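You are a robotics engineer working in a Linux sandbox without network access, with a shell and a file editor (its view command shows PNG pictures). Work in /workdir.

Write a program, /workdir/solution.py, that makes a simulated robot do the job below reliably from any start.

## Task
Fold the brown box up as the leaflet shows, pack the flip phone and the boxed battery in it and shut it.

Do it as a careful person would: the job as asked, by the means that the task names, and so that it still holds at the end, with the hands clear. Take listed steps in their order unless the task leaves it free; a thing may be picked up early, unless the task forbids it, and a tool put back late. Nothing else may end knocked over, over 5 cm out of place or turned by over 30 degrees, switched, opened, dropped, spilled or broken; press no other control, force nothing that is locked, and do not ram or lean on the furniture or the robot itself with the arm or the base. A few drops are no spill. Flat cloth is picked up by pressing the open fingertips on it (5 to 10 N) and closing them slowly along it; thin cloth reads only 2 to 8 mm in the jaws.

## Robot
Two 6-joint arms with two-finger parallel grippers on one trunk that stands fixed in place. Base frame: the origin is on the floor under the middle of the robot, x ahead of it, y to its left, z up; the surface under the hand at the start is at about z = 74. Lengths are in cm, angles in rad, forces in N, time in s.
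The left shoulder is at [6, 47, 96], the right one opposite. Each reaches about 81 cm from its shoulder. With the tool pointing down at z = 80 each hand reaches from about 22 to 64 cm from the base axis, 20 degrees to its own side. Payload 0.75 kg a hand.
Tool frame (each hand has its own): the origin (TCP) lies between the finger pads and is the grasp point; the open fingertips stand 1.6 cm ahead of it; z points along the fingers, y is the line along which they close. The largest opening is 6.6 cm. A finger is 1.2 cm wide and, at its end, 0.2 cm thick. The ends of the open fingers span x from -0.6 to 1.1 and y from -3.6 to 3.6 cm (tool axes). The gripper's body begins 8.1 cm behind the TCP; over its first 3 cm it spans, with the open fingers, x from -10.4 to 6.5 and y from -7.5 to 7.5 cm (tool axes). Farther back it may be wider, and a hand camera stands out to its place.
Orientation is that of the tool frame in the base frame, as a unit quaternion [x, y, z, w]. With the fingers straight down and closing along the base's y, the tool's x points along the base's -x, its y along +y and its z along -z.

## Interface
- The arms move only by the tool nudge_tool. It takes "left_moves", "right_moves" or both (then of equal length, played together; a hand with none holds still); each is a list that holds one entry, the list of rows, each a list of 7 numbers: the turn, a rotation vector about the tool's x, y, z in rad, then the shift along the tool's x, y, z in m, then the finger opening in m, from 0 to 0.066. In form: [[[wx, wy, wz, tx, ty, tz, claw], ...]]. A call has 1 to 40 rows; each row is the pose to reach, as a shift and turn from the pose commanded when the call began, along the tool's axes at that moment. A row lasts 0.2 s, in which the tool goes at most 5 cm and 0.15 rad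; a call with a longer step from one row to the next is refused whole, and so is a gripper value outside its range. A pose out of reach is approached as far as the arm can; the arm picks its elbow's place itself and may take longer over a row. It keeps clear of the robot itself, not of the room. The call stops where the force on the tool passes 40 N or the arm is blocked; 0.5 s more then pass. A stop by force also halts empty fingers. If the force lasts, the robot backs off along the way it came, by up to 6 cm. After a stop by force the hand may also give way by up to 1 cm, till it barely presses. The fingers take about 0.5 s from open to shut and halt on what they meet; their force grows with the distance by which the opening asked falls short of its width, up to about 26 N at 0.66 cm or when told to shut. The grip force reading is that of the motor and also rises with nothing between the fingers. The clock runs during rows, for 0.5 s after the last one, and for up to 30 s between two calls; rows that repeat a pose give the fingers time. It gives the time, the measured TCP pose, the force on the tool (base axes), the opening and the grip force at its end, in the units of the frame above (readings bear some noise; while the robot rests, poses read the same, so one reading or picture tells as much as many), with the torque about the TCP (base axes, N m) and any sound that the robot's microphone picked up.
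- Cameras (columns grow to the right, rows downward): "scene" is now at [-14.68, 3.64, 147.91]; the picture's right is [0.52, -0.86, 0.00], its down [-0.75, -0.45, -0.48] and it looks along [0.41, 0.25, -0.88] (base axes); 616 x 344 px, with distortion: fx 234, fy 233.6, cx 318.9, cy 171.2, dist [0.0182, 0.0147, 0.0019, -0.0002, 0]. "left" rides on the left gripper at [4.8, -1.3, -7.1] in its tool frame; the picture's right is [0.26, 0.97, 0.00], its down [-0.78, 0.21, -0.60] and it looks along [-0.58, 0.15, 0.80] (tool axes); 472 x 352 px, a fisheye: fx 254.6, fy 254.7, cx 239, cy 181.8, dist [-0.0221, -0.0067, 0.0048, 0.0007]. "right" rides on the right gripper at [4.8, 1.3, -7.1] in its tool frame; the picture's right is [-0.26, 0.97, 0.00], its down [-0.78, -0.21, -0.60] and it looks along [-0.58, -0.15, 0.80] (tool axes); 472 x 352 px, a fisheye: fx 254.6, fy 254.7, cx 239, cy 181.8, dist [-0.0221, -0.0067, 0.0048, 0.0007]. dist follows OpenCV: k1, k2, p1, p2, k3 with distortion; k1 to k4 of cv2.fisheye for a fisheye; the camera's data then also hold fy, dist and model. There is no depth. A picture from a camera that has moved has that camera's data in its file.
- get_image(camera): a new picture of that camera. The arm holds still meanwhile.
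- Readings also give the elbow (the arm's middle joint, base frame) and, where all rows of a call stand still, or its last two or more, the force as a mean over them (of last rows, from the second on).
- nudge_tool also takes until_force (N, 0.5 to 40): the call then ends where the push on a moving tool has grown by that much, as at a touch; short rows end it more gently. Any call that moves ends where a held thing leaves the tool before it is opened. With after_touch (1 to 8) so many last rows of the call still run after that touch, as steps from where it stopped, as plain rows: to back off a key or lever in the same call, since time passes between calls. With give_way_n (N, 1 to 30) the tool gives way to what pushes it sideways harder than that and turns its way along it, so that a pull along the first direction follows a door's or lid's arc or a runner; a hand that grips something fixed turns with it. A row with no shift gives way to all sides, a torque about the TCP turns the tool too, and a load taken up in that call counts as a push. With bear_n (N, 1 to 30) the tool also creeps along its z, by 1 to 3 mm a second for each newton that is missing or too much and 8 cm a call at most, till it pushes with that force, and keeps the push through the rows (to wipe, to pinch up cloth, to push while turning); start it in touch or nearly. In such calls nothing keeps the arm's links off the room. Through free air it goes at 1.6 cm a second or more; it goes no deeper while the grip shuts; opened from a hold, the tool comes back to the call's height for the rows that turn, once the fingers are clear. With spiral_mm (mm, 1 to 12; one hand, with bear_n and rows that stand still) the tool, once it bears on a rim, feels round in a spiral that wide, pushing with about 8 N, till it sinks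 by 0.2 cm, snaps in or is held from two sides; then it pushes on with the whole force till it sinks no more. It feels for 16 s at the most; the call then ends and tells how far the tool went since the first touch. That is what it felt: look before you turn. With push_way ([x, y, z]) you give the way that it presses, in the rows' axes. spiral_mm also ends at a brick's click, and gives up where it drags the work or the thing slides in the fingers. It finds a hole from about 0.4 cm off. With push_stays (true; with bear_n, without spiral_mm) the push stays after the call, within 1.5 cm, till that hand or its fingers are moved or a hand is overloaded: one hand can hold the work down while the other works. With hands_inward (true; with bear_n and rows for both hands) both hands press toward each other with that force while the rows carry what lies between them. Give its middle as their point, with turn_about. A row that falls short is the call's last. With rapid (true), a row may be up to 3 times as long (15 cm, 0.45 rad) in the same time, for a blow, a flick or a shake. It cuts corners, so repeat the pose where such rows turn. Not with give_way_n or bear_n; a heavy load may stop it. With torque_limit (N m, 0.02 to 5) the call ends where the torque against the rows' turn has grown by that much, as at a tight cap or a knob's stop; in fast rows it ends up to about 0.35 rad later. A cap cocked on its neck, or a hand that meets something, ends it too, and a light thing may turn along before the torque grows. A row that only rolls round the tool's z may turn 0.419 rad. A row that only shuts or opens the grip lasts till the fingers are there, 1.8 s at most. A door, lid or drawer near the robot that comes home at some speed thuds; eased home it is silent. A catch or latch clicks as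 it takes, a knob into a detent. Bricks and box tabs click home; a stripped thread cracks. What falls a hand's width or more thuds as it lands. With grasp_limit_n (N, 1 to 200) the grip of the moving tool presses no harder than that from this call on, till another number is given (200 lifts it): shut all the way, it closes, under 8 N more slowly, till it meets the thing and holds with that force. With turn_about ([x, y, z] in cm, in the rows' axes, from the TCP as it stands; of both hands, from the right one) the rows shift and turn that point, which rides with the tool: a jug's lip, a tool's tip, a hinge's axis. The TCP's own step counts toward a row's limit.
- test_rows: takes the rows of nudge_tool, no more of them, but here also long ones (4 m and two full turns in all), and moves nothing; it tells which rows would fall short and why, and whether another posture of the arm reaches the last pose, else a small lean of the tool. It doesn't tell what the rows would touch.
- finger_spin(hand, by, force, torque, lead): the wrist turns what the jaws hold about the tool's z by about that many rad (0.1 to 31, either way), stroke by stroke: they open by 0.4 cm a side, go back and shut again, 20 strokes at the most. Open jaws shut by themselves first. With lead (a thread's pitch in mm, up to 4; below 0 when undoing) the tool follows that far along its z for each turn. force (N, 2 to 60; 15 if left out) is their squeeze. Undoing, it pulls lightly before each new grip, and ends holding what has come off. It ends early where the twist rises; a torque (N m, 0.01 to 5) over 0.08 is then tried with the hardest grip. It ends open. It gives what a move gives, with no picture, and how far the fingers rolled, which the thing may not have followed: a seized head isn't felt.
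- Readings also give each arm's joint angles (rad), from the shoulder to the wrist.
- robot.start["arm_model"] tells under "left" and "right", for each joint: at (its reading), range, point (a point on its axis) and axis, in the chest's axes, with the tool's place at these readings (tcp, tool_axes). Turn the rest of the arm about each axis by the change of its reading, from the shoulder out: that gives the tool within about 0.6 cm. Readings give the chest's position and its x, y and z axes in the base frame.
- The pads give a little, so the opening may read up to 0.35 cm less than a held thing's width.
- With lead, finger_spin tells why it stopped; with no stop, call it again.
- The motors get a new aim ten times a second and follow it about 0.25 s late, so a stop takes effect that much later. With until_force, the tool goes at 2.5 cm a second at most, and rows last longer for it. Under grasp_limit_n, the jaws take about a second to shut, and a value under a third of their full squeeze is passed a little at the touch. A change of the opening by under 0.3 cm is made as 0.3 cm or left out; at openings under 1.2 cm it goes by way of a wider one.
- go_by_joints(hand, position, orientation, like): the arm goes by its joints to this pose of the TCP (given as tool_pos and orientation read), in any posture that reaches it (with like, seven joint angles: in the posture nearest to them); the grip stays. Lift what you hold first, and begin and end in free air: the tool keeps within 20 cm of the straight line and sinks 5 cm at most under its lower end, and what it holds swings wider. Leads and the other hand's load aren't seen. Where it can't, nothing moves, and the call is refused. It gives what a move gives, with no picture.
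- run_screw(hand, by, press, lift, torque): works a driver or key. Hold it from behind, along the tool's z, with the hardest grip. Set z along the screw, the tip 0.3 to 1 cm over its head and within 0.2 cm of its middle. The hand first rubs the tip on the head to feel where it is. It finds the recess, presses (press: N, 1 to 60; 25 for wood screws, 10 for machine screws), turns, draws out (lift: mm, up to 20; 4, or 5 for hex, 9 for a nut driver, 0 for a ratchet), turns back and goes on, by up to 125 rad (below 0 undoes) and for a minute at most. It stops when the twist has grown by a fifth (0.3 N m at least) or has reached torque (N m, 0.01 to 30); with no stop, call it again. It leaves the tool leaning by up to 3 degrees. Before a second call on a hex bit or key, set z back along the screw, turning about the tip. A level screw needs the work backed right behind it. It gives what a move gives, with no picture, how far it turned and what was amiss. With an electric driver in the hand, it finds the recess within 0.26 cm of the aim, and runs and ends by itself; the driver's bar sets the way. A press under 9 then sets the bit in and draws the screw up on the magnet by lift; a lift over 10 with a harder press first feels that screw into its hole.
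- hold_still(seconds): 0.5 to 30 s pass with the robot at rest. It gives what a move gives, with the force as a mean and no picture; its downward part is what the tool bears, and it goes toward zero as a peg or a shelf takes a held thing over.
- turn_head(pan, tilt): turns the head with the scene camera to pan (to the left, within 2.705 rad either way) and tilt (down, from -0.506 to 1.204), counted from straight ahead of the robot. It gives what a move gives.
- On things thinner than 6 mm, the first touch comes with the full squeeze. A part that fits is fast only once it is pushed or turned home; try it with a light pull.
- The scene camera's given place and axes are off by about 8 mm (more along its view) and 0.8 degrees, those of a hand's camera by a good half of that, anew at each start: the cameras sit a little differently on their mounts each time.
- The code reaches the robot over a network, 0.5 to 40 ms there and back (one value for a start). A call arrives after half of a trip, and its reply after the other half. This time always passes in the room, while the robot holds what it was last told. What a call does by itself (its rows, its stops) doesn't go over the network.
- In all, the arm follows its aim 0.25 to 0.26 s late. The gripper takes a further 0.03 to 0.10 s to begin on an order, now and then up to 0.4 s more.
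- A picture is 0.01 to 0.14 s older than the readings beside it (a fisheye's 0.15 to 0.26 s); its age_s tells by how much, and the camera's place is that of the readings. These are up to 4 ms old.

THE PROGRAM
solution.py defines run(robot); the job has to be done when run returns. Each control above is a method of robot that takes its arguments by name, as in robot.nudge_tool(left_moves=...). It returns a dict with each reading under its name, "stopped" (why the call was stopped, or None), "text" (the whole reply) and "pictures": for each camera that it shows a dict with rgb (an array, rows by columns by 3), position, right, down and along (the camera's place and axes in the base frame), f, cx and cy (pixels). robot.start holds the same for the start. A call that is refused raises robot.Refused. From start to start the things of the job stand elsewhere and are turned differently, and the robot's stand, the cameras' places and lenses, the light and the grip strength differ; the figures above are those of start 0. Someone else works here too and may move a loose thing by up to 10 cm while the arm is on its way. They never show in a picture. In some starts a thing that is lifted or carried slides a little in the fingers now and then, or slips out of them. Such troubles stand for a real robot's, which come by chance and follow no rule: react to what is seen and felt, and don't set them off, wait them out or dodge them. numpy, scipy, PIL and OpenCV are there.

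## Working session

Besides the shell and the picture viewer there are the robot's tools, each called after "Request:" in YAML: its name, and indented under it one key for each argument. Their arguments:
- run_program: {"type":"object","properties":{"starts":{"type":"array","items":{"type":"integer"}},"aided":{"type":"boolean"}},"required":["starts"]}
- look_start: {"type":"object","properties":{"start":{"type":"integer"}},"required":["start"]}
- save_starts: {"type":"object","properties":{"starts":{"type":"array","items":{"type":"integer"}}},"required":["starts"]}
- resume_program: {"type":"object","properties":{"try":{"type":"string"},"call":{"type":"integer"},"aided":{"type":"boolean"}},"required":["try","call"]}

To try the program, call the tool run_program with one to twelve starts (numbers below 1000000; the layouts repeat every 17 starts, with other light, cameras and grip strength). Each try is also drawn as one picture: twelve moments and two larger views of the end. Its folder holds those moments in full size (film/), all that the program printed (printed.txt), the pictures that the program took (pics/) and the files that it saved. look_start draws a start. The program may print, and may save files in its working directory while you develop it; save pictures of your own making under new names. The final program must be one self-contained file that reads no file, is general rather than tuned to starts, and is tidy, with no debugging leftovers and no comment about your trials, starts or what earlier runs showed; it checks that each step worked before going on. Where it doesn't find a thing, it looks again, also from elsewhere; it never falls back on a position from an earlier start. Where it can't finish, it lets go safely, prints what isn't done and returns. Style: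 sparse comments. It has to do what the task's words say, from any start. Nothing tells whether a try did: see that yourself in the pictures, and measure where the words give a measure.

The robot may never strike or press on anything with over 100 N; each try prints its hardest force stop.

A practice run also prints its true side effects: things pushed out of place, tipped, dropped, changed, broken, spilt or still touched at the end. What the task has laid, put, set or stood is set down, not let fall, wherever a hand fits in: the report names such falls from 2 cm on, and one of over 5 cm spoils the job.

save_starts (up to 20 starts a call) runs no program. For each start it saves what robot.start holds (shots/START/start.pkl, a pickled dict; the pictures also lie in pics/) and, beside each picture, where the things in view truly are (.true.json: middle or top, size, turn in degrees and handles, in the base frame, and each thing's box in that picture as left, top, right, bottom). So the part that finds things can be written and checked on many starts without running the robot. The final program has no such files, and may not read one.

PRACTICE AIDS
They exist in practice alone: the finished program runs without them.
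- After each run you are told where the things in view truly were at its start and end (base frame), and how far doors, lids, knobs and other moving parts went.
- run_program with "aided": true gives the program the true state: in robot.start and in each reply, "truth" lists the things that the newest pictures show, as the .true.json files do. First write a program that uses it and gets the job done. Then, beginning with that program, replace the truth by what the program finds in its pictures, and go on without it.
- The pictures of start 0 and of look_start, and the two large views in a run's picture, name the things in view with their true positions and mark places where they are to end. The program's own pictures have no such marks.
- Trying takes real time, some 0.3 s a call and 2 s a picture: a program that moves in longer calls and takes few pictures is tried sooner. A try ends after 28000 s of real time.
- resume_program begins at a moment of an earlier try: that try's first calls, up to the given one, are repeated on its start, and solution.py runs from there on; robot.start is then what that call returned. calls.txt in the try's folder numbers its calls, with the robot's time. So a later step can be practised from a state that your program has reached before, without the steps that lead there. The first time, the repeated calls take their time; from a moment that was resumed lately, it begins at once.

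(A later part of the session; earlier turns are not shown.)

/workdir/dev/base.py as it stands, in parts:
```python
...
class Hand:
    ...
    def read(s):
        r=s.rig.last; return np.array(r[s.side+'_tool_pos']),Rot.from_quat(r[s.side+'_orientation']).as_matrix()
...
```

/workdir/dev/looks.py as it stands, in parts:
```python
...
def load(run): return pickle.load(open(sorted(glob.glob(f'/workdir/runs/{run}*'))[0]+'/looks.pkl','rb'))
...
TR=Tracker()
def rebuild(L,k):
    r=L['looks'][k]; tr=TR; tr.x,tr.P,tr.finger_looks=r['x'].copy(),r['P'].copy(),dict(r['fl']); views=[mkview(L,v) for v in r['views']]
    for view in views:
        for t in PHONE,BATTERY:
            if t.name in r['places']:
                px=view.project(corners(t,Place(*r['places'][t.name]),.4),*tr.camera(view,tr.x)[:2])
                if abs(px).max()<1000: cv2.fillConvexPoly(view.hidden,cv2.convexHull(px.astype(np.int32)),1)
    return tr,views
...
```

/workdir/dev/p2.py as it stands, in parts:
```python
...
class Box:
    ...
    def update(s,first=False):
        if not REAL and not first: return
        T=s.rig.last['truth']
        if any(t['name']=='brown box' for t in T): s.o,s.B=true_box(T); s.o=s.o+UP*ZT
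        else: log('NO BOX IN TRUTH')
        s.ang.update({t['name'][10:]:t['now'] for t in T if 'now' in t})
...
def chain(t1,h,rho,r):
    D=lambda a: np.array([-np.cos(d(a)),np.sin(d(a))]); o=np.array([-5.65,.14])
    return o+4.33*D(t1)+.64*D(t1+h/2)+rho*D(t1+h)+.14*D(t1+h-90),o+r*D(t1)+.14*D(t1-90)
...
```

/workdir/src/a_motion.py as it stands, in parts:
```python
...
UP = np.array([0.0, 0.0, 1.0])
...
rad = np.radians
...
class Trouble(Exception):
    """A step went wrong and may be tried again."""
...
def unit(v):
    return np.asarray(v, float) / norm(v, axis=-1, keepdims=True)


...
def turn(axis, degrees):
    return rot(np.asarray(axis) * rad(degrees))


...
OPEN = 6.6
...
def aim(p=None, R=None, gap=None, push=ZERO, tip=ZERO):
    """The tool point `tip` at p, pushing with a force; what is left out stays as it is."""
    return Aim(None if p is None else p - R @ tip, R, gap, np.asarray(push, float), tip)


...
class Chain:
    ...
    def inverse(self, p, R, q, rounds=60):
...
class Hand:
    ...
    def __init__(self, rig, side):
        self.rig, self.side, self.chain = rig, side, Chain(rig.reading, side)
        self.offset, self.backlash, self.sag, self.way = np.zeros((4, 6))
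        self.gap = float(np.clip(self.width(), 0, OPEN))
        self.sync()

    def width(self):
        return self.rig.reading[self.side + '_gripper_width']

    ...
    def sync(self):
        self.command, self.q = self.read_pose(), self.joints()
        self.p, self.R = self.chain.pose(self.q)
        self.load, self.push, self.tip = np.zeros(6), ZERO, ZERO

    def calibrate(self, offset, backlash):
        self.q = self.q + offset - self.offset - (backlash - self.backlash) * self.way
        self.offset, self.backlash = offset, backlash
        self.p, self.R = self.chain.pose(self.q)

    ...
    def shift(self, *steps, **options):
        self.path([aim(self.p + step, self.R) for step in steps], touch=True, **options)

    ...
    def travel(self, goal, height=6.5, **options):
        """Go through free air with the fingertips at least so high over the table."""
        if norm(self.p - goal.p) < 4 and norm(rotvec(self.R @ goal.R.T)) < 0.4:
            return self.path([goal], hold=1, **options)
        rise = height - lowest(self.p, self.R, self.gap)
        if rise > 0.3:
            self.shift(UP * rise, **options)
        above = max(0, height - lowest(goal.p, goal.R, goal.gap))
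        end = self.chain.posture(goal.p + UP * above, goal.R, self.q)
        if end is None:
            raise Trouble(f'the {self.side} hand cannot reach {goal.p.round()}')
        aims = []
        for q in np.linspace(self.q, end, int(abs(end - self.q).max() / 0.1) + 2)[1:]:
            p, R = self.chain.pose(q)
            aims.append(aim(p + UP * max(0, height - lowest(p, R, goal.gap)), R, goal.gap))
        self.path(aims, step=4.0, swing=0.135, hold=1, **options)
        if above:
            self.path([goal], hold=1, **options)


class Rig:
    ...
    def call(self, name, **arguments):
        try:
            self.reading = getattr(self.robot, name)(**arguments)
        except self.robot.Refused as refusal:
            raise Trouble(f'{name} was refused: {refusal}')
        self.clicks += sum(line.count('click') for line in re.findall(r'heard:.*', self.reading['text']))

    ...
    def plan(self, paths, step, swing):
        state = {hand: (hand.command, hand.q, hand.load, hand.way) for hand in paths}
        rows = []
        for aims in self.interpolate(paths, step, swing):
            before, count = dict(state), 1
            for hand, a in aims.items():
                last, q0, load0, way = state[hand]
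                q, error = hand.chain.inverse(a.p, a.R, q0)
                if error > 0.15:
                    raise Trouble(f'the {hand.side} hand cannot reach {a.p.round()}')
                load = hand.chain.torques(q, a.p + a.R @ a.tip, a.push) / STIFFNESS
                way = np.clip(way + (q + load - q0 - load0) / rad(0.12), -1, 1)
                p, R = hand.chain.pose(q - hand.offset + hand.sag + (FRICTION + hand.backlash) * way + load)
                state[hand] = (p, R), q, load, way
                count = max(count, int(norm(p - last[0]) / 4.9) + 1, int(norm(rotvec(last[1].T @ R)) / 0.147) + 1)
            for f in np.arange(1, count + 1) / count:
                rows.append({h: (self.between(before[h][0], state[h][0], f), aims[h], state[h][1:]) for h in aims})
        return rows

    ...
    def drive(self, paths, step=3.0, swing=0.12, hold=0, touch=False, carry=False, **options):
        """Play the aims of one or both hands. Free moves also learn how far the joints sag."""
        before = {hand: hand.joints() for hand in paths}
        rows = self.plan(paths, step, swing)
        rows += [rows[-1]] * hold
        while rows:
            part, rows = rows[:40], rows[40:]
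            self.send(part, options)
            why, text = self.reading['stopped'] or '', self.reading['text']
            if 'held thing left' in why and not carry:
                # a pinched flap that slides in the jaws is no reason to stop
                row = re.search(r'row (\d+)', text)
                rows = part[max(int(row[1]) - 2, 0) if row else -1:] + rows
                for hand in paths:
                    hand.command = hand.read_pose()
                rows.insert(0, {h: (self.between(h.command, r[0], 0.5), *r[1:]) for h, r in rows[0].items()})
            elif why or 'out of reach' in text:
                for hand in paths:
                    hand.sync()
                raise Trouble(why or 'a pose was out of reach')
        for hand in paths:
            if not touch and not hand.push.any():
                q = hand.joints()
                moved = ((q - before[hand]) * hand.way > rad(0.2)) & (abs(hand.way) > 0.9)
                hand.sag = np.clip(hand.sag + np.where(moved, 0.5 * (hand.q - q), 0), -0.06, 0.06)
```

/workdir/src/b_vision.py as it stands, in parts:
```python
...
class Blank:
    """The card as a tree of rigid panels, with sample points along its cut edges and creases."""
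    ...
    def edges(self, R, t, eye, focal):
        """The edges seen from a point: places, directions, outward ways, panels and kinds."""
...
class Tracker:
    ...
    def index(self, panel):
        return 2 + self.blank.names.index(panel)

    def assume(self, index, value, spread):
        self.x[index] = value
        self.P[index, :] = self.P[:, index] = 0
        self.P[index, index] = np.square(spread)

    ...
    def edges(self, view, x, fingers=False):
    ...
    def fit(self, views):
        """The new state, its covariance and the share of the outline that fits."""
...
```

```bash
cd /workdir && cat src/b_vision.py; cat dev/looks.py; cat dev/x_pinch2.py
```

```text
# ---------------------------------------------------------------- the blank

CARD = 0.28


def mirrored(points):
    return [(u, -v) for u, v in points[::-1]]


def both_halves(points):
    return points + mirrored(points)


def blank_panels():
    """Name: parent, a point of the crease, the way from the crease into the panel, outline."""
    panels = {
        'base': (None, (0, 0), (1, 0), both_halves([(-5.65, 9.15), (5.65, 9.15)])),
        'front wall': ('base', (-5.65, 0), (-1, 0), both_halves([(-9.98, 9.28), (-5.65, 9.28)])),
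        'wall top': ('front wall', (-9.98, 0), (-1, 0), both_halves([(-10.62, 8.9), (-9.98, 8.9)])),
        'inner wall': ('wall top', (-10.62, 0), (-1, 0), both_halves(
            [(-14.69, 3.4), (-14.99, 3.45), (-14.99, 6.8), (-14.69, 6.85), (-14.69, 8.62), (-10.62, 8.87)])),
        'back wall': ('base', (5.65, 0), (1, 0), both_halves([(5.65, 9.13), (9.99, 9.13)])),
        'lid': ('back wall', (9.99, 0), (1, 0), both_halves([(9.99, 8.73), (20.33, 8.73)])),
        'lid flap': ('lid', (20.33, 0), (1, 0), both_halves([(20.33, 8.24), (23.83, 7.06)]))}
    for hand, s in ('left', 1), ('right', -1):
        for name, parent, crease, way, outline in (
                ('side', 'base', (0, 9.15), (0, 1), [(-5.38, 9.15), (-5.38, 13.45), (5.38, 13.45), (5.38, 9.15)]),
                ('front ear', hand + ' side', (-5.38, 11.3), (-1, 0),
                 [(-5.38, 9.42), (-10.87, 9.42), (-10.87, 12.26), (-8.86, 13.26), (-5.38, 13.26)]),
                ('back ear', hand + ' side', (5.38, 11.3), (1, 0),
                 [(5.38, 13.26), (8.38, 13.26), (10.39, 12.26), (10.39, 9.42), (5.38, 9.42)]),
                ('lid wing', 'lid', (15, 8.73), (0, 1),
                 [(10.55, 8.73), (11.3, 10.2), (13.1, 11.62), (14.6, 12.22), (18.3, 12.22), (19.67, 8.73)])):
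            panels[f'{hand} {name}'] = (parent, (crease[0], s * crease[1]), (way[0], s * way[1]),
                                        outline if s > 0 else mirrored(outline))
    return panels


class Blank:
    """The card as a tree of rigid panels, with sample points along its cut edges and creases."""
    GRID, SPACING = 20, 0.45

    def __init__(self):
        panels = blank_panels()
        self.names = list(panels)
        self.parent = np.array([self.names.index(p[0] or 'base') for p in panels.values()])
        self.crease = np.array([(*p[1], 0.0) for p in panels.values()])
        self.axis = np.cross([(*p[2], 0.0) for p in panels.values()], UP)
        self.carries = np.eye(len(panels))
        for k in range(1, len(panels)):
            self.carries[k] += self.carries[self.parent[k]]
        slot = [(-5.21, 3.21), (-4.73, 3.21), (-4.73, 6.87), (-5.21, 6.87)]
        outlines = [(k, k, p[3]) for k, p in enumerate(panels.values())] + [(0, -1, slot), (0, -1, mirrored(slot))]
        self.map = np.full((44 * self.GRID, 32 * self.GRID), -1, np.int16)
        for _, label, outline in outlines:
            corners = ((np.array(outline) + (18, 16)) * self.GRID - 0.5)[:, ::-1]
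            cv2.fillPoly(self.map, [np.round(corners * 16).astype(np.int32)], label, shift=4)
        samples = []
        for k, _, outline in outlines:
            for a, b in zip(outline, outline[1:] + outline[:1]):
                a, b = np.array([*a, 0.0]), np.array([*b, 0.0])
                count, along = int(norm(b - a) / self.SPACING), unit(b - a)
                for f in (np.arange(count) + 1) / (count + 1):
                    point, out = a + f * (b - a), np.cross(UP, along)
                    beyond = self.panel_at(*(point + 0.12 * out)[:2])
                    if beyond < 0 or (k and beyond == self.parent[k]):
                        samples.append((point, along, out, k, beyond < 0))
        self.point, self.along, self.out, self.panel, self.cut = map(np.array, zip(*samples))

    def panel_at(self, u, v):
        row = np.clip((u + 18) * self.GRID, 0, self.map.shape[0] - 1).astype(int)
        return self.map[row, np.clip((v + 16) * self.GRID, 0, self.map.shape[1] - 1).astype(int)]

    def place(self, shape):
        """Poses of the panels for x, y, heading and the crease angles (rad)."""
        R, t = np.empty((len(self.names), 3, 3)), np.empty((len(self.names), 3))
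        R[0], t[0] = rot(UP * shape[2]), (shape[0], shape[1], TABLE + CARD / 2)
        for k in range(1, len(R)):
            up = self.parent[k]
            R[k] = R[up] @ rot(self.axis[k] * shape[2 + k])
            t[k] = t[up] + (R[up] - R[k]) @ self.crease[k]
        return R, t

    def cast(self, R, t, eye, rays):
        """Distance to the first panel on each ray (inf for none) and that panel."""
        origin, rays = np.einsum('kji,kj->ki', R, eye - t)[:, None], rays @ R
        slope = np.where(abs(rays[..., 2]) < 1e-6, 1e-6, rays[..., 2])
        best = np.full(slope.shape, np.inf)
        for z in -CARD / 2, 0, CARD / 2:
            reach = (z - origin[..., 2]) / slope
            label = self.panel_at(origin[..., 0] + reach * rays[..., 0], origin[..., 1] + reach * rays[..., 1])
            best = np.where((label == np.arange(len(R))[:, None]) & (reach > 0), np.minimum(best, reach), best)
        return best.min(0), best.argmin(0)

    def edges(self, R, t, eye, focal):
        """The edges seen from a point: places, directions, outward ways, panels and kinds."""
        own = R[self.panel]
        point, along, out = (np.einsum('nij,nj->ni', own, a) for a in (self.point, self.along, self.out))
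        point, face, other = point + t[self.panel], own[:, :, 2], R[self.parent[self.panel], :, 2]
        far = norm(point - eye, axis=1)
        ray = (point - eye) / far[:, None]
        side = np.cross(ray, along)
        broad = norm(side, axis=1) > 0.2
        side = unit(side + 1e-9) * np.where(dot(side, out) < 0, -1, 1)[:, None]
        lean, bend = dot(face, side), dot(face, other)
        hollow = ~self.cut & (dot(face, ray) < 0) & (dot(other, ray) < 0)
        ridge = ~self.cut & (dot(face, ray) * dot(other, ray) < 0)
        band = self.cut & (dot(out, ray) < -0.1) & (abs(lean) * CARD * focal / far > 1.5)
        across = face * np.sign(lean)[:, None] * CARD / 2
        corner = (face + other) * (CARD / 2 / np.maximum(1 + bend, 0.4))[:, None]
        outer = point + np.where(self.cut[:, None], across, np.where(hollow[:, None], corner, side * CARD / 2))
        pick = np.r_[np.flatnonzero(broad & (self.cut | ridge | hollow & (bend < 0.9))), np.flatnonzero(broad & band)]
        second = np.arange(len(pick)) >= len(pick) - (broad & band).sum()
        point = np.where(second[:, None], (point - across)[pick], outer[pick])
        far, side = far[pick], side[pick]
        aside = side * (2.5 * far / focal)[:, None]
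        reach, behind = self.cast(R, t, eye, unit(np.vstack([point - aside, point + aside]) - eye))
        inside, outside, behind = reach[:len(pick)], reach[len(pick):], behind[len(pick):]
        slack = 0.45 + 5 * far / focal
        kind = np.select([second, np.isinf(outside), band[pick]], [INTO_CUT, OUTLINE, OUT_OF_CUT], SHADE)
        flush = (kind == SHADE) & (abs(dot(R[behind, :, 2], face[pick])) > 0.9)
        seen = (inside > far - slack) & (outside > far - slack) & ~flush
        return point[seen], along[pick][seen], side[seen], self.panel[pick][seen], kind[seen]


OUTLINE, SHADE, INTO_CUT, OUT_OF_CUT, FINGER = range(5)


def dot(a, b):
    return (a * b).sum(-1)


def finger_edges(gap):
    points, alongs, outs = [], [], []
    for s in 1, -1:
        for a, b, count, out in (((0.74, 0.23, 1.6), (1.58, 1.87, -2.4), 16, (1, 1, 0)),
                                 ((0.74, 0, 1.6), (-0.23, 0, 1.6), 5, (0, -1, 1)),
                                 ((-0.23, 0, 1.6), (-1.63, 0.36, -2.4), 16, (-1, -1, 0))):
            a, b = ((np.array(p) + [0, gap / 2, 0]) * [1, s, 1] for p in (a, b))
            points += list(np.linspace(a, b, count + 2)[1:-1])
            alongs += [unit(b - a)] * count
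            outs += [np.multiply(out, [1, s, 1])] * count
    return np.array(points), np.array(alongs), np.array(outs)


# ---------------------------------------------------------------- pictures

def ramp(x, low, high):
    return np.clip((x - low) / (high - low), 0, 1)


def table_cast(rgb):
    """Colour of the light grey that fills much of every picture, as logs of R/G and B/G."""
    pixels = rgb[::3, ::3].reshape(-1, 3) + 8.0
    tint = np.log(pixels[:, ::2] / pixels[:, 1:2])
    grey = (abs(tint[:, 0] - tint[:, 1]) < 0.33) & (pixels.max(1) < 258)
    return np.median(tint[grey & (pixels[:, 1] >= np.percentile(pixels[grey, 1], 60))], 0)


class View:
    """A picture with its colour classes and the arm's reading at that moment."""

    def __init__(self, picture, cast, hand=None):
        self.picture, self.hand, self.focal = picture, hand, picture['f']
        self.eye = np.array(picture['position'], float)
        self.axes = ortho(np.column_stack([picture[k] for k in ('right', 'down', 'along')]))
        if hand:
            p, R = hand.read_pose()
            self.eye, self.axes = R.T @ (self.eye - p), R.T @ self.axes
            self.q, self.way, self.gap = hand.read_joints(), hand.way, hand.width()
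        rgb = cv2.GaussianBlur(picture['rgb'].astype(np.float32), (0, 0), 0.6)
        rgb /= np.exp([cast[0], 0, cast[1]]).astype(np.float32)
        level = np.percentile(rgb[..., 1], 85)
        rgb = rgb / level + 0.04
        red, blue = np.log(rgb[..., 0] / rgb[..., 1]), np.log(rgb[..., 2] / rgb[..., 1])
        light = rgb.mean(2)
        self.brown = ramp(red - blue, 0.14, 0.26) * ramp(-blue, 0.03, 0.1) * ramp(red + blue, 0.45, 0.3)
        self.purple = ramp(np.minimum(red, blue), 0.12, 0.3)
        self.teal = ramp(-red, 0.12, 0.3) * ramp(abs(blue), 0.3, 0.2)
        self.dark = ramp(light, 0.65, 0.45) * (1 - self.brown) * (1 - self.purple) * (1 - self.teal)
        size = 5 if hand else 3
        solid = ((light < 0.45) & (red - blue < 0.25) | (self.purple > 0.5)).astype(np.uint8)
        self.hidden = cv2.dilate(cv2.morphologyEx(solid, cv2.MORPH_OPEN, np.ones((size, size))), np.ones((3, 3)))
        self.layers = np.dstack([rgb, self.brown]).astype(np.float32)
        self.hidden = self.hidden.astype(np.float32)

    def project(self, points, eye, axes):
        x, y, z = np.moveaxis((points - eye) @ axes, -1, 0)
        c, k = self.picture, self.picture['dist']
        if c['model'] == 'fisheye':
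            r = np.hypot(x, y) + 1e-12
            angle = np.arctan2(r, z)
            scale = angle * np.polyval([k[3], k[2], k[1], k[0], 1], np.minimum(angle, 1.3) ** 2) / r
            x, y = x * scale, y * scale
        else:
            a, b = x / np.maximum(z, 1), y / np.maximum(z, 1)
            r2 = np.minimum(a * a + b * b, 4)
            scale = np.polyval([k[4], k[1], k[0], 1], r2)
            x, y = (a * scale + 2 * k[2] * a * b + k[3] * (r2 + 2 * a * a),
                    b * scale + 2 * k[3] * a * b + k[2] * (r2 + 2 * b * b))
        return np.stack([c['f'] * x + c['cx'], c['fy'] * y + c['cy']], -1)

    @staticmethod
    def sample(image, pixels, border=0):
        return cv2.remap(image, pixels.astype(np.float32), None, cv2.INTER_LINEAR, borderValue=border)

    def strengths(self, pixels, normals, kind, reach):
        """Edge strength (1 is a sure edge) at half-pixel steps across each edge, and where it can be seen."""
        steps = np.arange(-int(2 * reach) - 8, int(2 * reach) + 9) / 2
        line = pixels[:, None] + steps[:, None] * normals[:, None]
        aside = normals[:, None, ::-1] * [1.5, -1.5]
        layers = sum(self.sample(self.layers, line + k * aside) for k in (-1, 0, 1)) / 3
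        hidden = self.sample(self.hidden, line, 1)

        def at(values, shift):
            return values[:, 8 + shift:values.shape[1] - 8 + shift]

        rgb, brown = layers[..., :3], layers[..., 3]
        light = np.log(rgb.mean(2) + 0.1)
        rise = at(light, 1) - at(light, -1)
        card = np.maximum(at(brown, -4), at(brown, -8))
        outline = norm(at(rgb, 1) - at(rgb, -1), axis=2) / 0.07 * card * (1 - at(brown, 4))
        inner = card * np.maximum(at(brown, 4), at(brown, 8))
        kind = kind[:, None]
        strength = np.select([kind == OUTLINE, kind == SHADE, kind == INTO_CUT, kind == OUT_OF_CUT],
                             [outline, abs(rise) / 0.06 * inner, -rise / 0.08 * card, rise / 0.08 * inner],
                             rise / 0.2 * at(hidden, -3))
        free = (np.maximum(at(hidden, -4), at(hidden, 4)) < 0.1) | (kind == FINGER)
        return steps[8:-8], np.maximum(strength, 0) * free, free


# ---------------------------------------------------------------- tracking

SHAPE, HEAD = slice(0, 17), slice(17, 23)
ARM = {'left': 23, 'right': 47}
OFFSET, LOCAL, BACKLASH, MOUNT = (np.arange(6) + k for k in (0, 6, 12, 18))
LOCAL_SPREAD = rad([0.15, 0.15, 0.25, 0.35, 0.3, 0.45])

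Edges = namedtuple('Edges', 'pixels normals scale panel kind jacobian')


def twists(axes, points):
    return np.hstack([np.cross(points, axes), axes])


def slides(axes):
    return np.hstack([axes, 0 * axes])


class Tracker:
    """An iterated Kalman filter on picture edges: box pose, creases, camera mounts and joint errors."""

    def __init__(self):
        self.blank = Blank()
        spread = np.r_[2, 2, rad(6), rad([0.3] * 14), [0.7] * 3, rad([0.8] * 3)]
        arm = np.r_[rad([1.5, 0.7, 0.9, 2.5, 2.5, 3]), LOCAL_SPREAD, rad([0.1, 0.08, 0.1, 0.2, 0.15, 0.35]),
                    [0.5] * 3, rad([0.35] * 3)]
        self.P = np.diag(np.r_[spread, arm, arm] ** 2)
        self.x = np.zeros(len(self.P))
        for first in ARM.values():
            self.x[first + BACKLASH] = rad([0.2, 0.12, 0.18, 0.35, 0.15, 0.85])
        self.last_joints, self.finger_looks, self.found = {}, {'left': 0, 'right': 0}, False

    def index(self, panel):
        return 2 + self.blank.names.index(panel)

    def assume(self, index, value, spread):
        self.x[index] = value
        self.P[index, :] = self.P[:, index] = 0
        self.P[index, index] = np.square(spread)

    def loosen(self, index, spread):
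        self.P[index, index] += np.square(spread)

    def arm_errors(self, side, x=None):
        x = self.x if x is None else x
        return x[ARM[side] + OFFSET] + x[ARM[side] + LOCAL], x[ARM[side] + BACKLASH]

    def arm_moved(self, view):
        side = view.hand.side
        kept = 0.85 * np.exp(-norm(view.q - self.last_joints.get(side, view.q)) ** 2)
        index = ARM[side] + LOCAL
        self.x[index] *= kept
        self.P[index, :] *= kept
        self.P[:, index] *= kept
        self.loosen(index, LOCAL_SPREAD * np.sqrt(1 - kept ** 2))
        self.last_joints[side] = view.q

    def camera(self, view, x):
        """The camera's place and axes, how each state moves it, and the tool's pose."""
        moves = np.zeros((len(x), 6))
        if not view.hand:
            eye, axes = view.eye + x[HEAD][:3], rot(x[HEAD][3:]) @ view.axes
            moves[HEAD] = np.vstack([slides(np.eye(3)), twists(np.eye(3), eye)])
            return eye, axes, moves, None
        first = ARM[view.hand.side]
        offset, backlash = self.arm_errors(view.hand.side, x)
        p, R, points, joint_axes = view.hand.chain.forward(view.q + offset - backlash * view.way)
        mount = x[first + MOUNT]
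        eye = p + R @ (view.eye + mount[:3])
        moves[first + OFFSET] = moves[first + LOCAL] = twists(joint_axes, points)
        moves[first + BACKLASH] = -moves[first + OFFSET] * view.way[:, None]
        moves[first + MOUNT] = np.vstack([slides(R.T), twists(R.T, eye)])
        return eye, R @ rot(mount[3:]) @ view.axes, moves, (p, R)

    def edges(self, view, x, fingers=False):
        eye, axes, moves, tool = self.camera(view, x)
        blank = self.blank
        R, t = blank.place(x[SHAPE])
        if fingers:
            point, along, out = (a @ tool[1].T for a in finger_edges(view.gap))
            point, panel, kind = point + tool[0], np.zeros(len(point), int), np.full(len(point), FINGER)
            side = unit(np.cross(point - eye, along))
            side *= np.sign(dot(side, out))[:, None]
            moves[np.setdiff1d(np.arange(len(x)), ARM[view.hand.side] + MOUNT)] = 0
        else:
            point, along, side, panel, kind = blank.edges(R, t, eye, view.focal)
        pixels = view.project(point, eye, axes)
        normals = unit(view.project(point + 0.01 * along, eye, axes) - pixels)[:, ::-1] * [1, -1]
        scale = dot(view.project(point + 0.01 * side, eye, axes) - pixels, normals) / 0.01
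        normals, scale = normals * np.sign(scale)[:, None], abs(scale)
        wrench = np.hstack([side, np.cross(point, side)]) * scale[:, None]
        jacobian = -wrench @ moves.T
        if not fingers:
            creases = twists(np.einsum('kij,kj->ki', R, blank.axis), np.einsum('kij,kj->ki', R, blank.crease) + t)
            jacobian[:, :3] = wrench @ np.vstack([slides(np.eye(3)[:2]), twists(UP, t[0])]).T
            jacobian[:, 3:17] = (wrench @ creases.T * blank.carries[panel])[:, 1:]
        inside = ((pixels > 3) & (pixels < np.array(view.hidden.shape[::-1]) - 4)).all(1)
        return Edges(*(a[inside] for a in (pixels, normals, scale, panel, kind, jacobian)))

    def measure(self, view, x, reach, skip, fingers=False):
        """Rows of a weighted least-squares problem from the edges found within so many pixels."""
        e = self.edges(view, x, fingers)
        use = ~skip[e.panel] & ((e.kind == OUTLINE) | (e.kind == FINGER) | (reach <= 4))
        if not use.any():
            return np.zeros((0, len(x))), np.zeros(0)
        e = Edges(*(a[use] for a in e))
        steps, strength, free = view.strengths(e.pixels, e.normals, e.kind, reach)
        best = (np.sqrt(strength) * np.exp(-0.5 * (steps / reach) ** 2)).argmax(1)
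        near = abs(steps - steps[best, None]) < 1.6
        peak = (strength * near).max(1)
        shares = np.maximum(strength - 0.6 * peak[:, None], 0) * near + 1e-9
        miss = dot(shares, steps) / shares.sum(1)
        found = (peak > 0.6) & (abs(miss) < reach - 0.5) & (free.mean(1) > 0.6)
        spread = np.hypot(0.3, np.select([fingers, e.kind == OUTLINE], [0.01, 0.04], 0.08) * e.scale)
        weight = np.sqrt(0.15 / (1 + (miss / np.maximum(1.5 * spread, reach / 4)) ** 2)) / np.hypot(spread, reach / 8)
        return (e.jacobian * weight[:, None])[found], (miss * weight)[found]

    def refine(self, views, x, reaches, skip):
        prior = np.linalg.inv(self.P)
        for reach in reaches:
            rows = [self.measure(v, x, reach if v.hand else min(reach, max(2.5, reach / 3)), skip) for v in views]
            rows += [self.measure(v, x, reach, skip, True) for v in views
                     if v.hand and v.gap > 6 and self.finger_looks[v.hand.side] < 4]
            J, miss = (np.concatenate(a) for a in zip(*rows))
            information = prior + J.T @ J
            x = x + np.linalg.solve(information, J.T @ miss - prior @ (x - self.x))
        return x, np.linalg.inv(information)

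    def support(self, view, x):
        """For each edge that should show: its panel, its kind and how well the picture bears it out (0 to 1)."""
        e = self.edges(view, x)
        if not len(e.kind):
            return e.panel, e.kind, np.zeros(0)
        steps, strength, free = view.strengths(e.pixels, e.normals, e.kind, 3)
        slack = np.hypot(1.0, 0.07 * e.scale)[:, None]
        fit = (np.minimum(strength, 1) * np.exp(-0.5 * (steps / slack) ** 2)).max(1)
        seen = free[:, 4:-4].all(1)
        return e.panel[seen], e.kind[seen], fit[seen]

    def evidence(self, views, x, skip):
        total = 0
        for view in views:
            panel, kind, fit = self.support(view, x)
            total += np.where(kind == OUTLINE, fit - 0.5, 0.5 * (fit - 0.4)) @ ~skip[panel] * (1 if view.hand else 0.4)
        return total

    def sweep(self, views, x, index, skip):
        spread = np.sqrt(self.P[index, index])
        angles = self.x[index] + np.arange(-3 * spread, 3 * spread, rad(2.5))
        scores = []
        for angle in angles[(angles > rad(-14)) | (self.x[index] < 0)]:
            x[index] = angle
            scores.append((self.evidence(views, x, skip) - ((angle - self.x[index]) / spread) ** 2, angle))
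        x[index] = max(scores)[1]

    def fit(self, views):
        """The new state, its covariance and the share of the outline that fits."""
        loose = np.sqrt(np.diag(self.P))[2:17] > rad(3)
        loose[0] = False
        skip = self.blank.carries @ loose > 0
        reach = 4
        for view in views:
            e = self.edges(view, self.x)
            J = e.jacobian[~skip[e.panel]]
            if len(J):
                reach = max(reach, 2.5 * np.sqrt(np.median(dot(J @ self.P, J))) * (1 if view.hand else 3))
        reach = min(reach, 40)
        x, P = self.refine(views, self.x, [*np.geomspace(reach, 4, int(3 * np.log(reach / 4)) + 2), 3], skip)
        for k in list(np.flatnonzero(loose)) * min(loose.sum(), 2):
            loose[k] = False
            self.sweep(views, x, 2 + k, self.blank.carries @ loose > 0)
        x, P = self.refine(views, x, [4, 3, 2.5], np.zeros_like(skip))
        shares = []
        for view in views:
            _, kind, fit = self.support(view, x)
            fit = fit[kind == OUTLINE]
            shares.append(fit.mean() if len(fit) >= 12 else np.nan)
        return x, (P + P.T) / 2, shares

    def accept(self, views, x, P):
        self.x, self.P, self.found = x, P, True
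        for view in views:
            if view.hand:
                self.finger_looks[view.hand.side] += view.gap > 6

    def top_view(self, view, image, centre, size, height, per_cm):
        """The image as it lies on a level plane; rows run along x and columns along y."""
        x, y = (np.arange(-s / 2, s / 2, 1 / per_cm) + c for c, s in zip(centre, size))
        points = np.stack([*np.meshgrid(x, y, indexing='ij'), np.full((len(x), len(y)), height)], -1)
        return view.sample(image, view.project(points, *self.camera(view, self.x)[:2])), points

    def search(self, view):
        """Find the box anywhere on the table by its brown outline. Gives x, y, heading and the share that fits."""
        seen = 1 - view.hidden
        brown, points = self.top_view(view, view.brown * seen, (40, 15), (110, 140), TABLE, 2)
        bare = self.top_view(view, (1 - view.brown) * seen, (40, 15), (110, 140), TABLE, 2)[0]
        eye, middle = self.camera(view, self.x)[0], points[110, 140]
        patch = points[110 - 56:110 + 57, 140 - 56:140 + 57]
        rays, shape, best = unit(patch - eye).reshape(-1, 3), self.x[SHAPE].copy(), (-np.inf,)
        for angle in np.arange(-90, 180, 4):
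            shape[:3] = *middle[:2], rad(angle)
            mask = np.isfinite(self.blank.cast(*self.blank.place(shape), eye, rays)[0])
            mask = mask.reshape(patch.shape[:2]).astype(np.float32)
            ring = cv2.dilate(mask, np.ones((9, 9))) - mask
            score = (cv2.matchTemplate(brown - 2 * bare, mask, cv2.TM_CCORR)
                     - 2 * cv2.matchTemplate(brown, ring, cv2.TM_CCORR)) / mask.sum()
            i, j = np.unravel_index(score.argmax(), score.shape)
            best = max(best, (score[i, j], *points[i + 56, j + 56, :2], rad(angle)))
        return np.array(best[1:]), best[0]


# offline access to a run's looks: L=load('040_start9'); tr,views=rebuild(L,k)
import sys,pickle,json,glob,time
for f in sorted(glob.glob('/workdir/src/?_*.py')): exec(compile(open(f).read(),f,'exec'),globals())
np.set_printoptions(precision=2,suppress=True,linewidth=200)
def load(run): return pickle.load(open(sorted(glob.glob(f'/workdir/runs/{run}*'))[0]+'/looks.pkl','rb'))
def mkview(L,v):
    pic=dict(v['pic']); pic['rgb']=cv2.imdecode(pic['png'],1); hand=None
    if v['side']:
        hand=Hand.__new__(Hand); hand.side=v['side']; hand.chain=Chain.__new__(Chain); hand.chain.__dict__.update(L['chains'][v['side']]); hand.rig=type('R',(),dict(reading=v['read'])); hand.way=v['way']
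    return View(pic,L['casts'][v['side'] or 'scene'],hand)
TR=Tracker()
def rebuild(L,k):
    r=L['looks'][k]; tr=TR; tr.x,tr.P,tr.finger_looks=r['x'].copy(),r['P'].copy(),dict(r['fl']); views=[mkview(L,v) for v in r['views']]
    for view in views:
        for t in PHONE,BATTERY:
            if t.name in r['places']:
                px=view.project(corners(t,Place(*r['places'][t.name]),.4),*tr.camera(view,tr.x)[:2])
                if abs(px).max()<1000: cv2.fillConvexPoly(view.hidden,cv2.convexHull(px.astype(np.int32)),1)
    return tr,views
def draw(tr,view,x,scale=2,crop=None):
    im=cv2.resize(view.picture['rgb'][:,:,::-1],None,fx=scale,fy=scale,interpolation=cv2.INTER_CUBIC); e=tr.edges(view,x)
    for p,k in zip(e.pixels,e.kind): cv2.circle(im,tuple(np.round(((p+.5)*scale-.5)*8).astype(int).tolist()),8,[(0,0,255),(255,0,0),(0,255,0),(255,255,0),(0,255,255)][k],-1,cv2.LINE_AA,3)
    if not view.hand and len(e.pixels):
        c=((e.pixels.min(0)+e.pixels.max(0))/2*scale).astype(int); h,w=int(352*scale/3.2),int(472*scale/3.2); x0=np.clip(c[0]-w//2,0,im.shape[1]-w); y0=np.clip(c[1]-h//2,0,im.shape[0]-h)
        im=cv2.resize(view.picture['rgb'][:,:,::-1],None,fx=scale*3.2,fy=scale*3.2,interpolation=cv2.INTER_CUBIC)
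        for p,k in zip(e.pixels,e.kind): cv2.circle(im,tuple(np.round(((p+.5)*scale*3.2-.5)*8).astype(int).tolist()),8,[(0,0,255),(255,0,0),(0,255,0),(255,255,0),(0,255,255)][k],-1,cv2.LINE_AA,3)
        im=im[int(y0*3.2):,int(x0*3.2):]
    return im[:int(352*scale),:int(472*scale)]
def true_x(tr,r,x):
    x=x.copy()
    for n,v in r['ang'].items(): x[tr.index(n)]=rad(v)
    return x
def show(L,ks,mode='post',scale=1.7,out='/tmp/a.png'):
    rows=[]
    for k in ks:
        tr,views=rebuild(L,k); r=L['looks'][k]; x=r['post'] if mode=='post' else r['x'] if mode=='prior' else true_x(tr,r,r['post']) if mode=='true' else tr.fit(views)[0]
        ims=[draw(tr,v,x,scale) for v in views]; H,W=int(352*scale),int(472*scale); ims=[np.pad(i,((0,H-i.shape[0]),(0,W-i.shape[1]),(0,0))) for i in ims]; rows.append(np.hstack(ims))
    W=max(r.shape[1] for r in rows); cv2.imwrite(out,np.vstack([np.pad(r,((0,0),(0,W-r.shape[1]),(0,0))) for r in rows]))
if __name__=='__main__' and len(sys.argv)>2: show(load(sys.argv[1]),[int(a) for a in sys.argv[2].split(',')],*sys.argv[3:4])
def pinch_try(self,hand,name,first,limit,press,pitch,back,ramp_,top=5):
    crease,way,length=FLAPS[name]; sense=self.upright(hand,self.at(*crease),self.axes@(*way,0))[0]
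    def jaws(s,z,lean,gap,asked=None,down=0,back=0):
        out=self.axes@(*way,0); R=turn(np.cross(out,UP),lean)@turn(out,pitch)@frame(-UP,sense*out)
        return aim(self.at(*crease,z+.5*sin(pitch))+out*s,R,gap if asked is None else np.clip(asked,0,OPEN),-UP*down-out*back,fingertip(-sense,gap))
    def felt():
        gap=hand.width(); return (hand.at(fingertip(-sense,gap))-self.at(*crease))@self.axes@(*way,0),gap
    def span(lean): return -s*cos(lean)+np.sqrt(max(length**2-(s*sin(lean))**2,0))
    s=length+.55-OPEN; edge=length
    if norm(jaws(s,6.5,0,OPEN).p-hand.p)>2.5: self.approach(hand,lambda: jaws(s,6.5,0,OPEN))
    hand.path([jaws(s,1.2,first,OPEN)]); hand.settle(); a0=ST['ang'].get(name,0)
    hand.path([jaws(s,CARD,first,OPEN),jaws(s,CARD,first,OPEN,down=press-3)],step=.6); self.disturb(.8); p0=ST['pose'].copy(); out=self.axes[:2,:2]@way
    G=lambda: 'g%.2f %4.1fN a%4.1f slid%5.2f Fz%3.0f'%(hand.width(),self.rig.reading[hand.side+'_gripper_force'],ST['ang'][name],(ST['pose']-p0)[:2]@out,self.rig.reading[hand.side+'_contact_force'][2])
    hand.path([jaws(s,CARD,first,edge-s,edge-s-.7,press,back)],hold=3,grasp_limit_n=200); s,gap=felt(); a=G()
    leans=np.linspace(first+1,top,8); more=np.linspace(.6,1.5,8) if ramp_ else [1.3]*8
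    hand.path([jaws(s,CARD,f,span(f),span(f)-m,press,back if back>2 else 0) for f,m in zip(leans,more)],hold=1,grasp_limit_n=limit); b=G()
    log('RES',abbr(name),first,limit,press,pitch,back,ramp_,'| a0 %.1f s%.2f'%(a0,s),a,'|',b)
    hand.path([jaws(s,CARD,top/2,OPEN,down=8),jaws(s,CARD+.5,2,OPEN),jaws(s,6.5,0,OPEN)],touch=True,hold=2)
    self.look(hand)
def experiment(s):
    rng=np.random.default_rng(int(abs(s.rig.robot.start['left_tool_pos'][0]*100)))
    x,y,angle=s.pose(); nearest=31.5+10*max(sin(angle),0)**2
    s.fold('left side',(max(nearest,min(x,38)),np.clip(y,10,16),angle),147,87.5,12)
    for name,station,n in ('right side',SIDES_STATION,8),('lid flap',WINGS_STATION,22):
        for k in range(n):
            limit,ramp_=((11,0),(15,0),(15,1),(200,1))[rng.integers(4)]
            try:
                s.move_box(station,3 if k else 2)
                pinch_try(s,s.left,name,rng.choice([-1.8,-2.8,-3.8]),limit,rng.choice([15,20]),rng.choice([0,12]),rng.choice([2,6]),ramp_)
            except Trouble as t:
                log('RESFAIL',name,t); s.withdraw(); s.disturb(1.5); s.look()
```

```bash
cd /workdir && python3 dev/looks.py 045_start13 67,93 post; python3 -c "
from PIL import Image; print(Image.open('/tmp/a.png').size)"
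```

```text
(1604, 1196)
```

View /tmp/a.png

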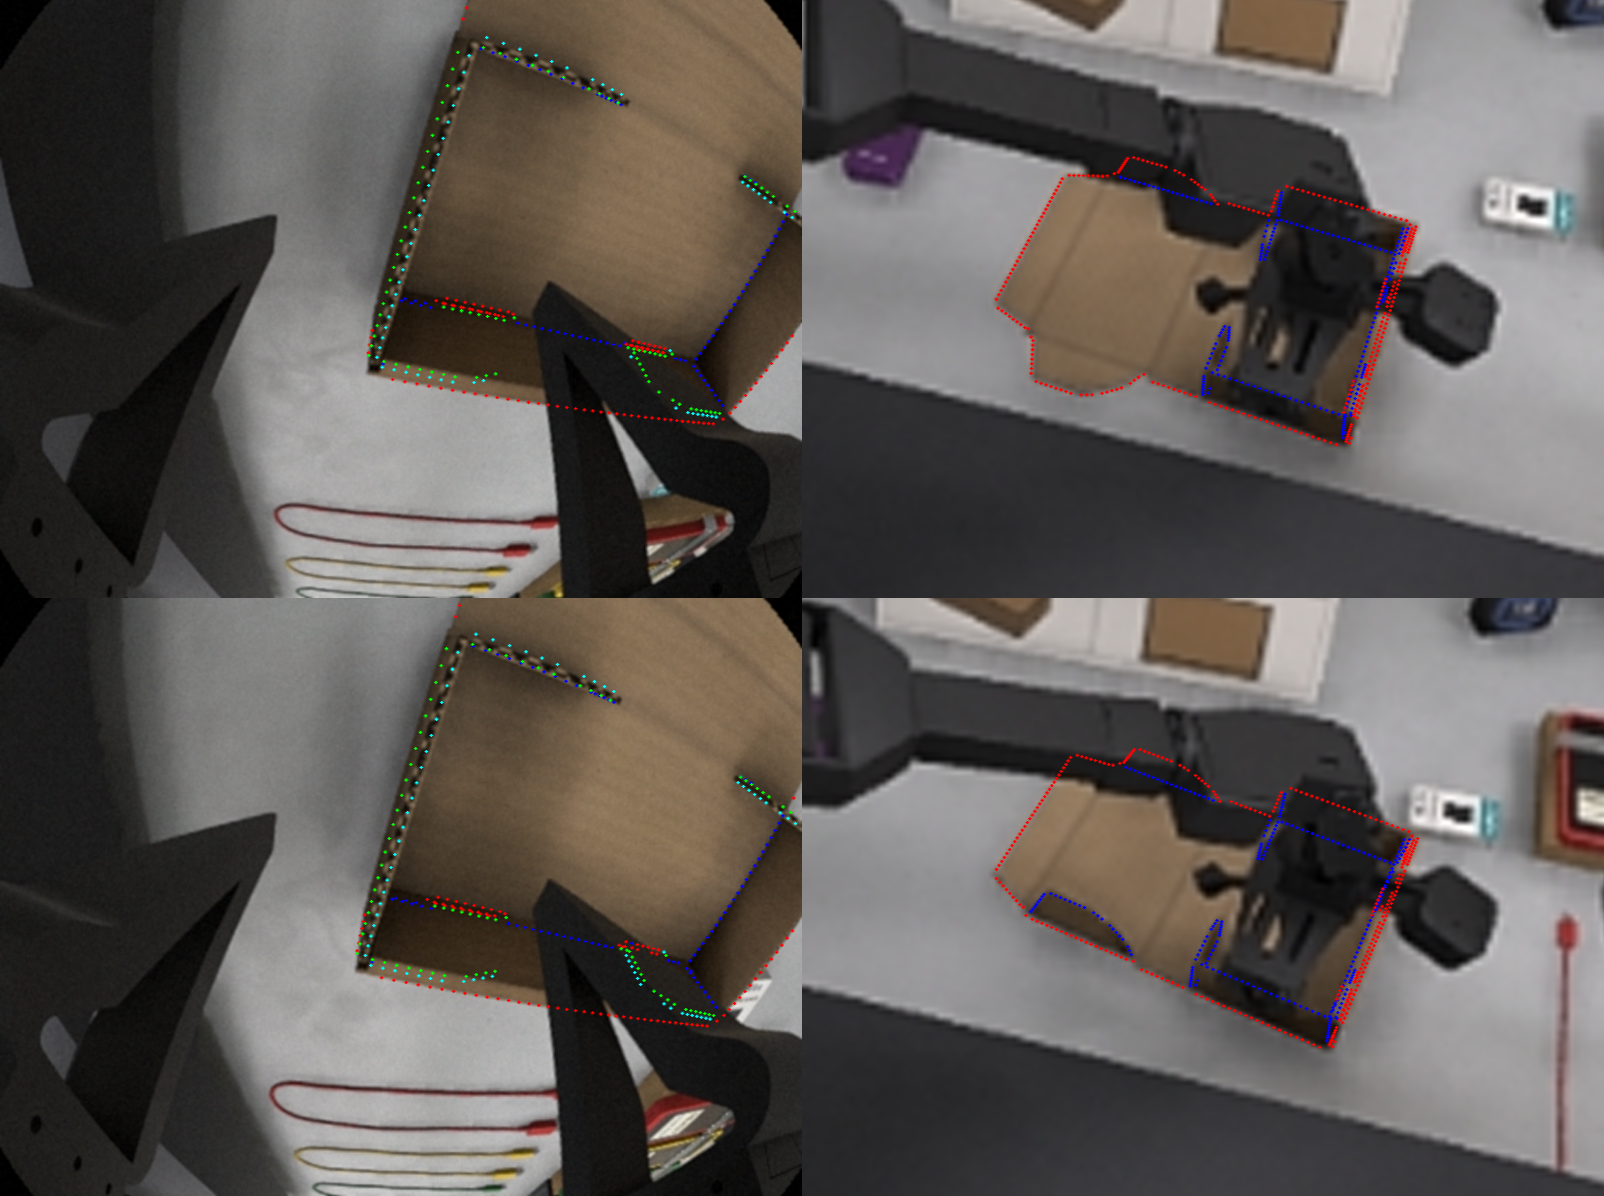

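```bash
cd /workdir && cp -r src dev/src_045 && python3 - <<'EOF'
import re
def sub(f, a, b, n=1):
    s=open(f).read(); assert s.count(a)>=1, (f,a); assert n!=1 or s.count(a)==1,(f,a,s.count(a)); open(f,'w').write(s.replace(a,b))
A,B,D='src/a_motion.py','src/b_vision.py','src/d_job.py'
# --- anchor and tolerance
sub(A,"""        self.gap = float(np.clip(self.width(), 0, OPEN))
        self.sync()
""","""        self.gap = float(np.clip(self.width(), 0, OPEN))
        self.adrift = False
        self.sync()
""")
sub(A,"""    def calibrate(self, offset, backlash):""","""    def anchor(self):
        \"\"\"Rows are relative, so the command is given anew in full after a call that left it in doubt.\"\"\"
        p, R = self.command
        self.rig.call('go_by_joints', hand=self.side, position=p.tolist(),
                      orientation=Rotation.from_matrix(R).as_quat().tolist(),
                      like=list(self.rig.reading[self.side + '_joint angles']))
        self.adrift = False

    def reach(self, a, near):
        \"\"\"Joint angles for an aim; where the arm is too short, the tool leans toward the shoulder.\"\"\"
        point = a.p + a.R @ a.tip
        axis = unit(np.cross(self.chain.points[1] - point, a.R[:, 2]))
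        for lean in range(0, 13, 2):
            leaning = aim(point, turn(axis, lean) @ a.R, a.gap, a.push, a.tip)
            q, error = self.chain.inverse(leaning.p, leaning.R, near)
            if error < 0.1:
                return leaning, q
        raise Trouble(f'the {self.side} hand cannot reach {point.round()}')

    def calibrate(self, offset, backlash):""")
sub(A,"""            self.shift(UP * rise, **options)
""","""            self.shift(UP * rise, **options)
        if self.adrift:
            with suppress(Trouble):
                self.anchor()
""")
sub(A,"""            for hand, a in aims.items():
                last, q0, load0, way = state[hand]
                q, error = hand.chain.inverse(a.p, a.R, q0)
                if error > 0.15:
                    raise Trouble(f'the {hand.side} hand cannot reach {a.p.round()}')
""","""            for hand in paths:
                last, q0, load0, way = state[hand]
                a, q = hand.reach(aims[hand], q0)
                aims[hand] = a
""")
sub(A,"""            elif why or 'out of reach' in text:
                for hand in paths:
                    hand.sync()
                raise Trouble(why or 'a pose was out of reach')
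""","""            elif why:
                for hand in paths:
                    hand.sync()
                self.left.adrift = self.right.adrift = True
                raise Trouble(why)
            for cm, angle in re.findall(r'short by ([\\d.]+) cm and ([\\d.]+) rad', text):
                for hand in paths:
                    hand.adrift = True
                if float(cm) > 1.3 or float(angle) > 0.15:
                    raise Trouble('a pose was out of reach')
""")
# --- hem edges
sub(B,"""    def panel_at(self, u, v):""","""    def close_hem(self):
        \"\"\"The seated hem hides the slots, the front ears and the inner wall's cut edges.\"\"\"
        names = np.array(self.names)[self.panel]
        slot = (names == 'base') & (abs(self.point[:, 1]) < 8)
        keep = ~(np.char.endswith(names, 'front ear') | self.cut & (slot | (names == 'inner wall')))
        self.point, self.along, self.out, self.panel, self.cut = (
            a[keep] for a in (self.point, self.along, self.out, self.panel, self.cut))

    def panel_at(self, u, v):""")
EOF
python3 - <<'EOF'
import sys; sys.argv=['x']; exec(open('/workdir/dev/looks.py').read())
# check lean direction and hem-edge removal
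for run,ks in ('045_start13',(67,72,82,93,98)),('045_start6',(60,65,74,123,124)),('045_start14',(59,)):
    L=load(run)
    for k in ks:
        TR.blank=Blank(); tr,views=rebuild(L,k); a=tr.fit(views); tr.blank.close_hem()
        for n,v in ('front wall',89.3),('wall top',91),('inner wall',88.5): tr.assume(tr.index(n),rad(v),rad(.3))
        b=tr.fit(views); r=L['looks'][k]
        print(run,k,np.array(a[2]),np.array(b[2]),np.r_[a[0][:2],np.degrees(a[0][2])]-r['pose'],np.r_[b[0][:2],np.degrees(b[0][2])]-r['pose'])
L=load('045_start13'); c=Chain.__new__(Chain); c.__dict__.update(L['chains']['right']); print(c.range, c.points)
EOF
```

```text
045_start13 67 [0.48 0.99] [1.   0.99] [ 0.58 -0.14 -0.  ] [ 0.58 -0.11 -0.03]
045_start13 72 [0.52 0.95] [1. 1.] [ 0.58 -0.27  0.38] [ 0.57 -0.23  0.31]
045_start13 82 [0.51 0.96] [1.   0.99] [ 0.5  -0.34  0.28] [ 0.5  -0.29  0.23]
045_start13 93 [0.48 0.99] [1.   0.98] [ 0.6  -0.18  0.18] [ 0.59 -0.16  0.1 ]
045_start13 98 [0.54 0.93] [1.   0.98] [ 0.62 -0.29 -0.41] [ 0.61 -0.26 -0.46]
045_start6 60 [0.55 0.99] [1. 1.] [0.04 0.43 0.92] [0.04 0.44 0.95]
045_start6 65 [0.54 0.99] [1. 1.] [0.2  0.38 1.1 ] [0.2  0.4  1.11]
045_start6 74 [0.53 0.98] [1. 1.] [0.15 0.38 1.12] [0.15 0.39 1.15]
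045_start6 123 [0.68 0.99] [0.89 1.  ] [0.19 0.47 0.48] [0.18 0.49 0.44]
045_start6 124 [0.69 0.98] [0.91 1.  ] [0.22 0.49 1.19] [0.21 0.51 1.11]
045_start14 59 [0.55 1.  ] [1. 1.] [-0.07 -0.4   0.26] [-0.07 -0.38  0.22]
[[-3.05  3.05]
 [-1.82  1.22]
 [ 0.03  3.11]
 [-3.05  3.05]
 [-1.83  2.2 ]
 [-3.05  3.05]] [[  5.99 -47.    91.18]
 [  5.99 -47.    95.99]
 [ 14.44 -50.37 125.19]
 [ 31.46 -57.15 117.16]
 [ 39.96 -60.54 113.14]
 [ 39.69 -60.43 102.67]]
```

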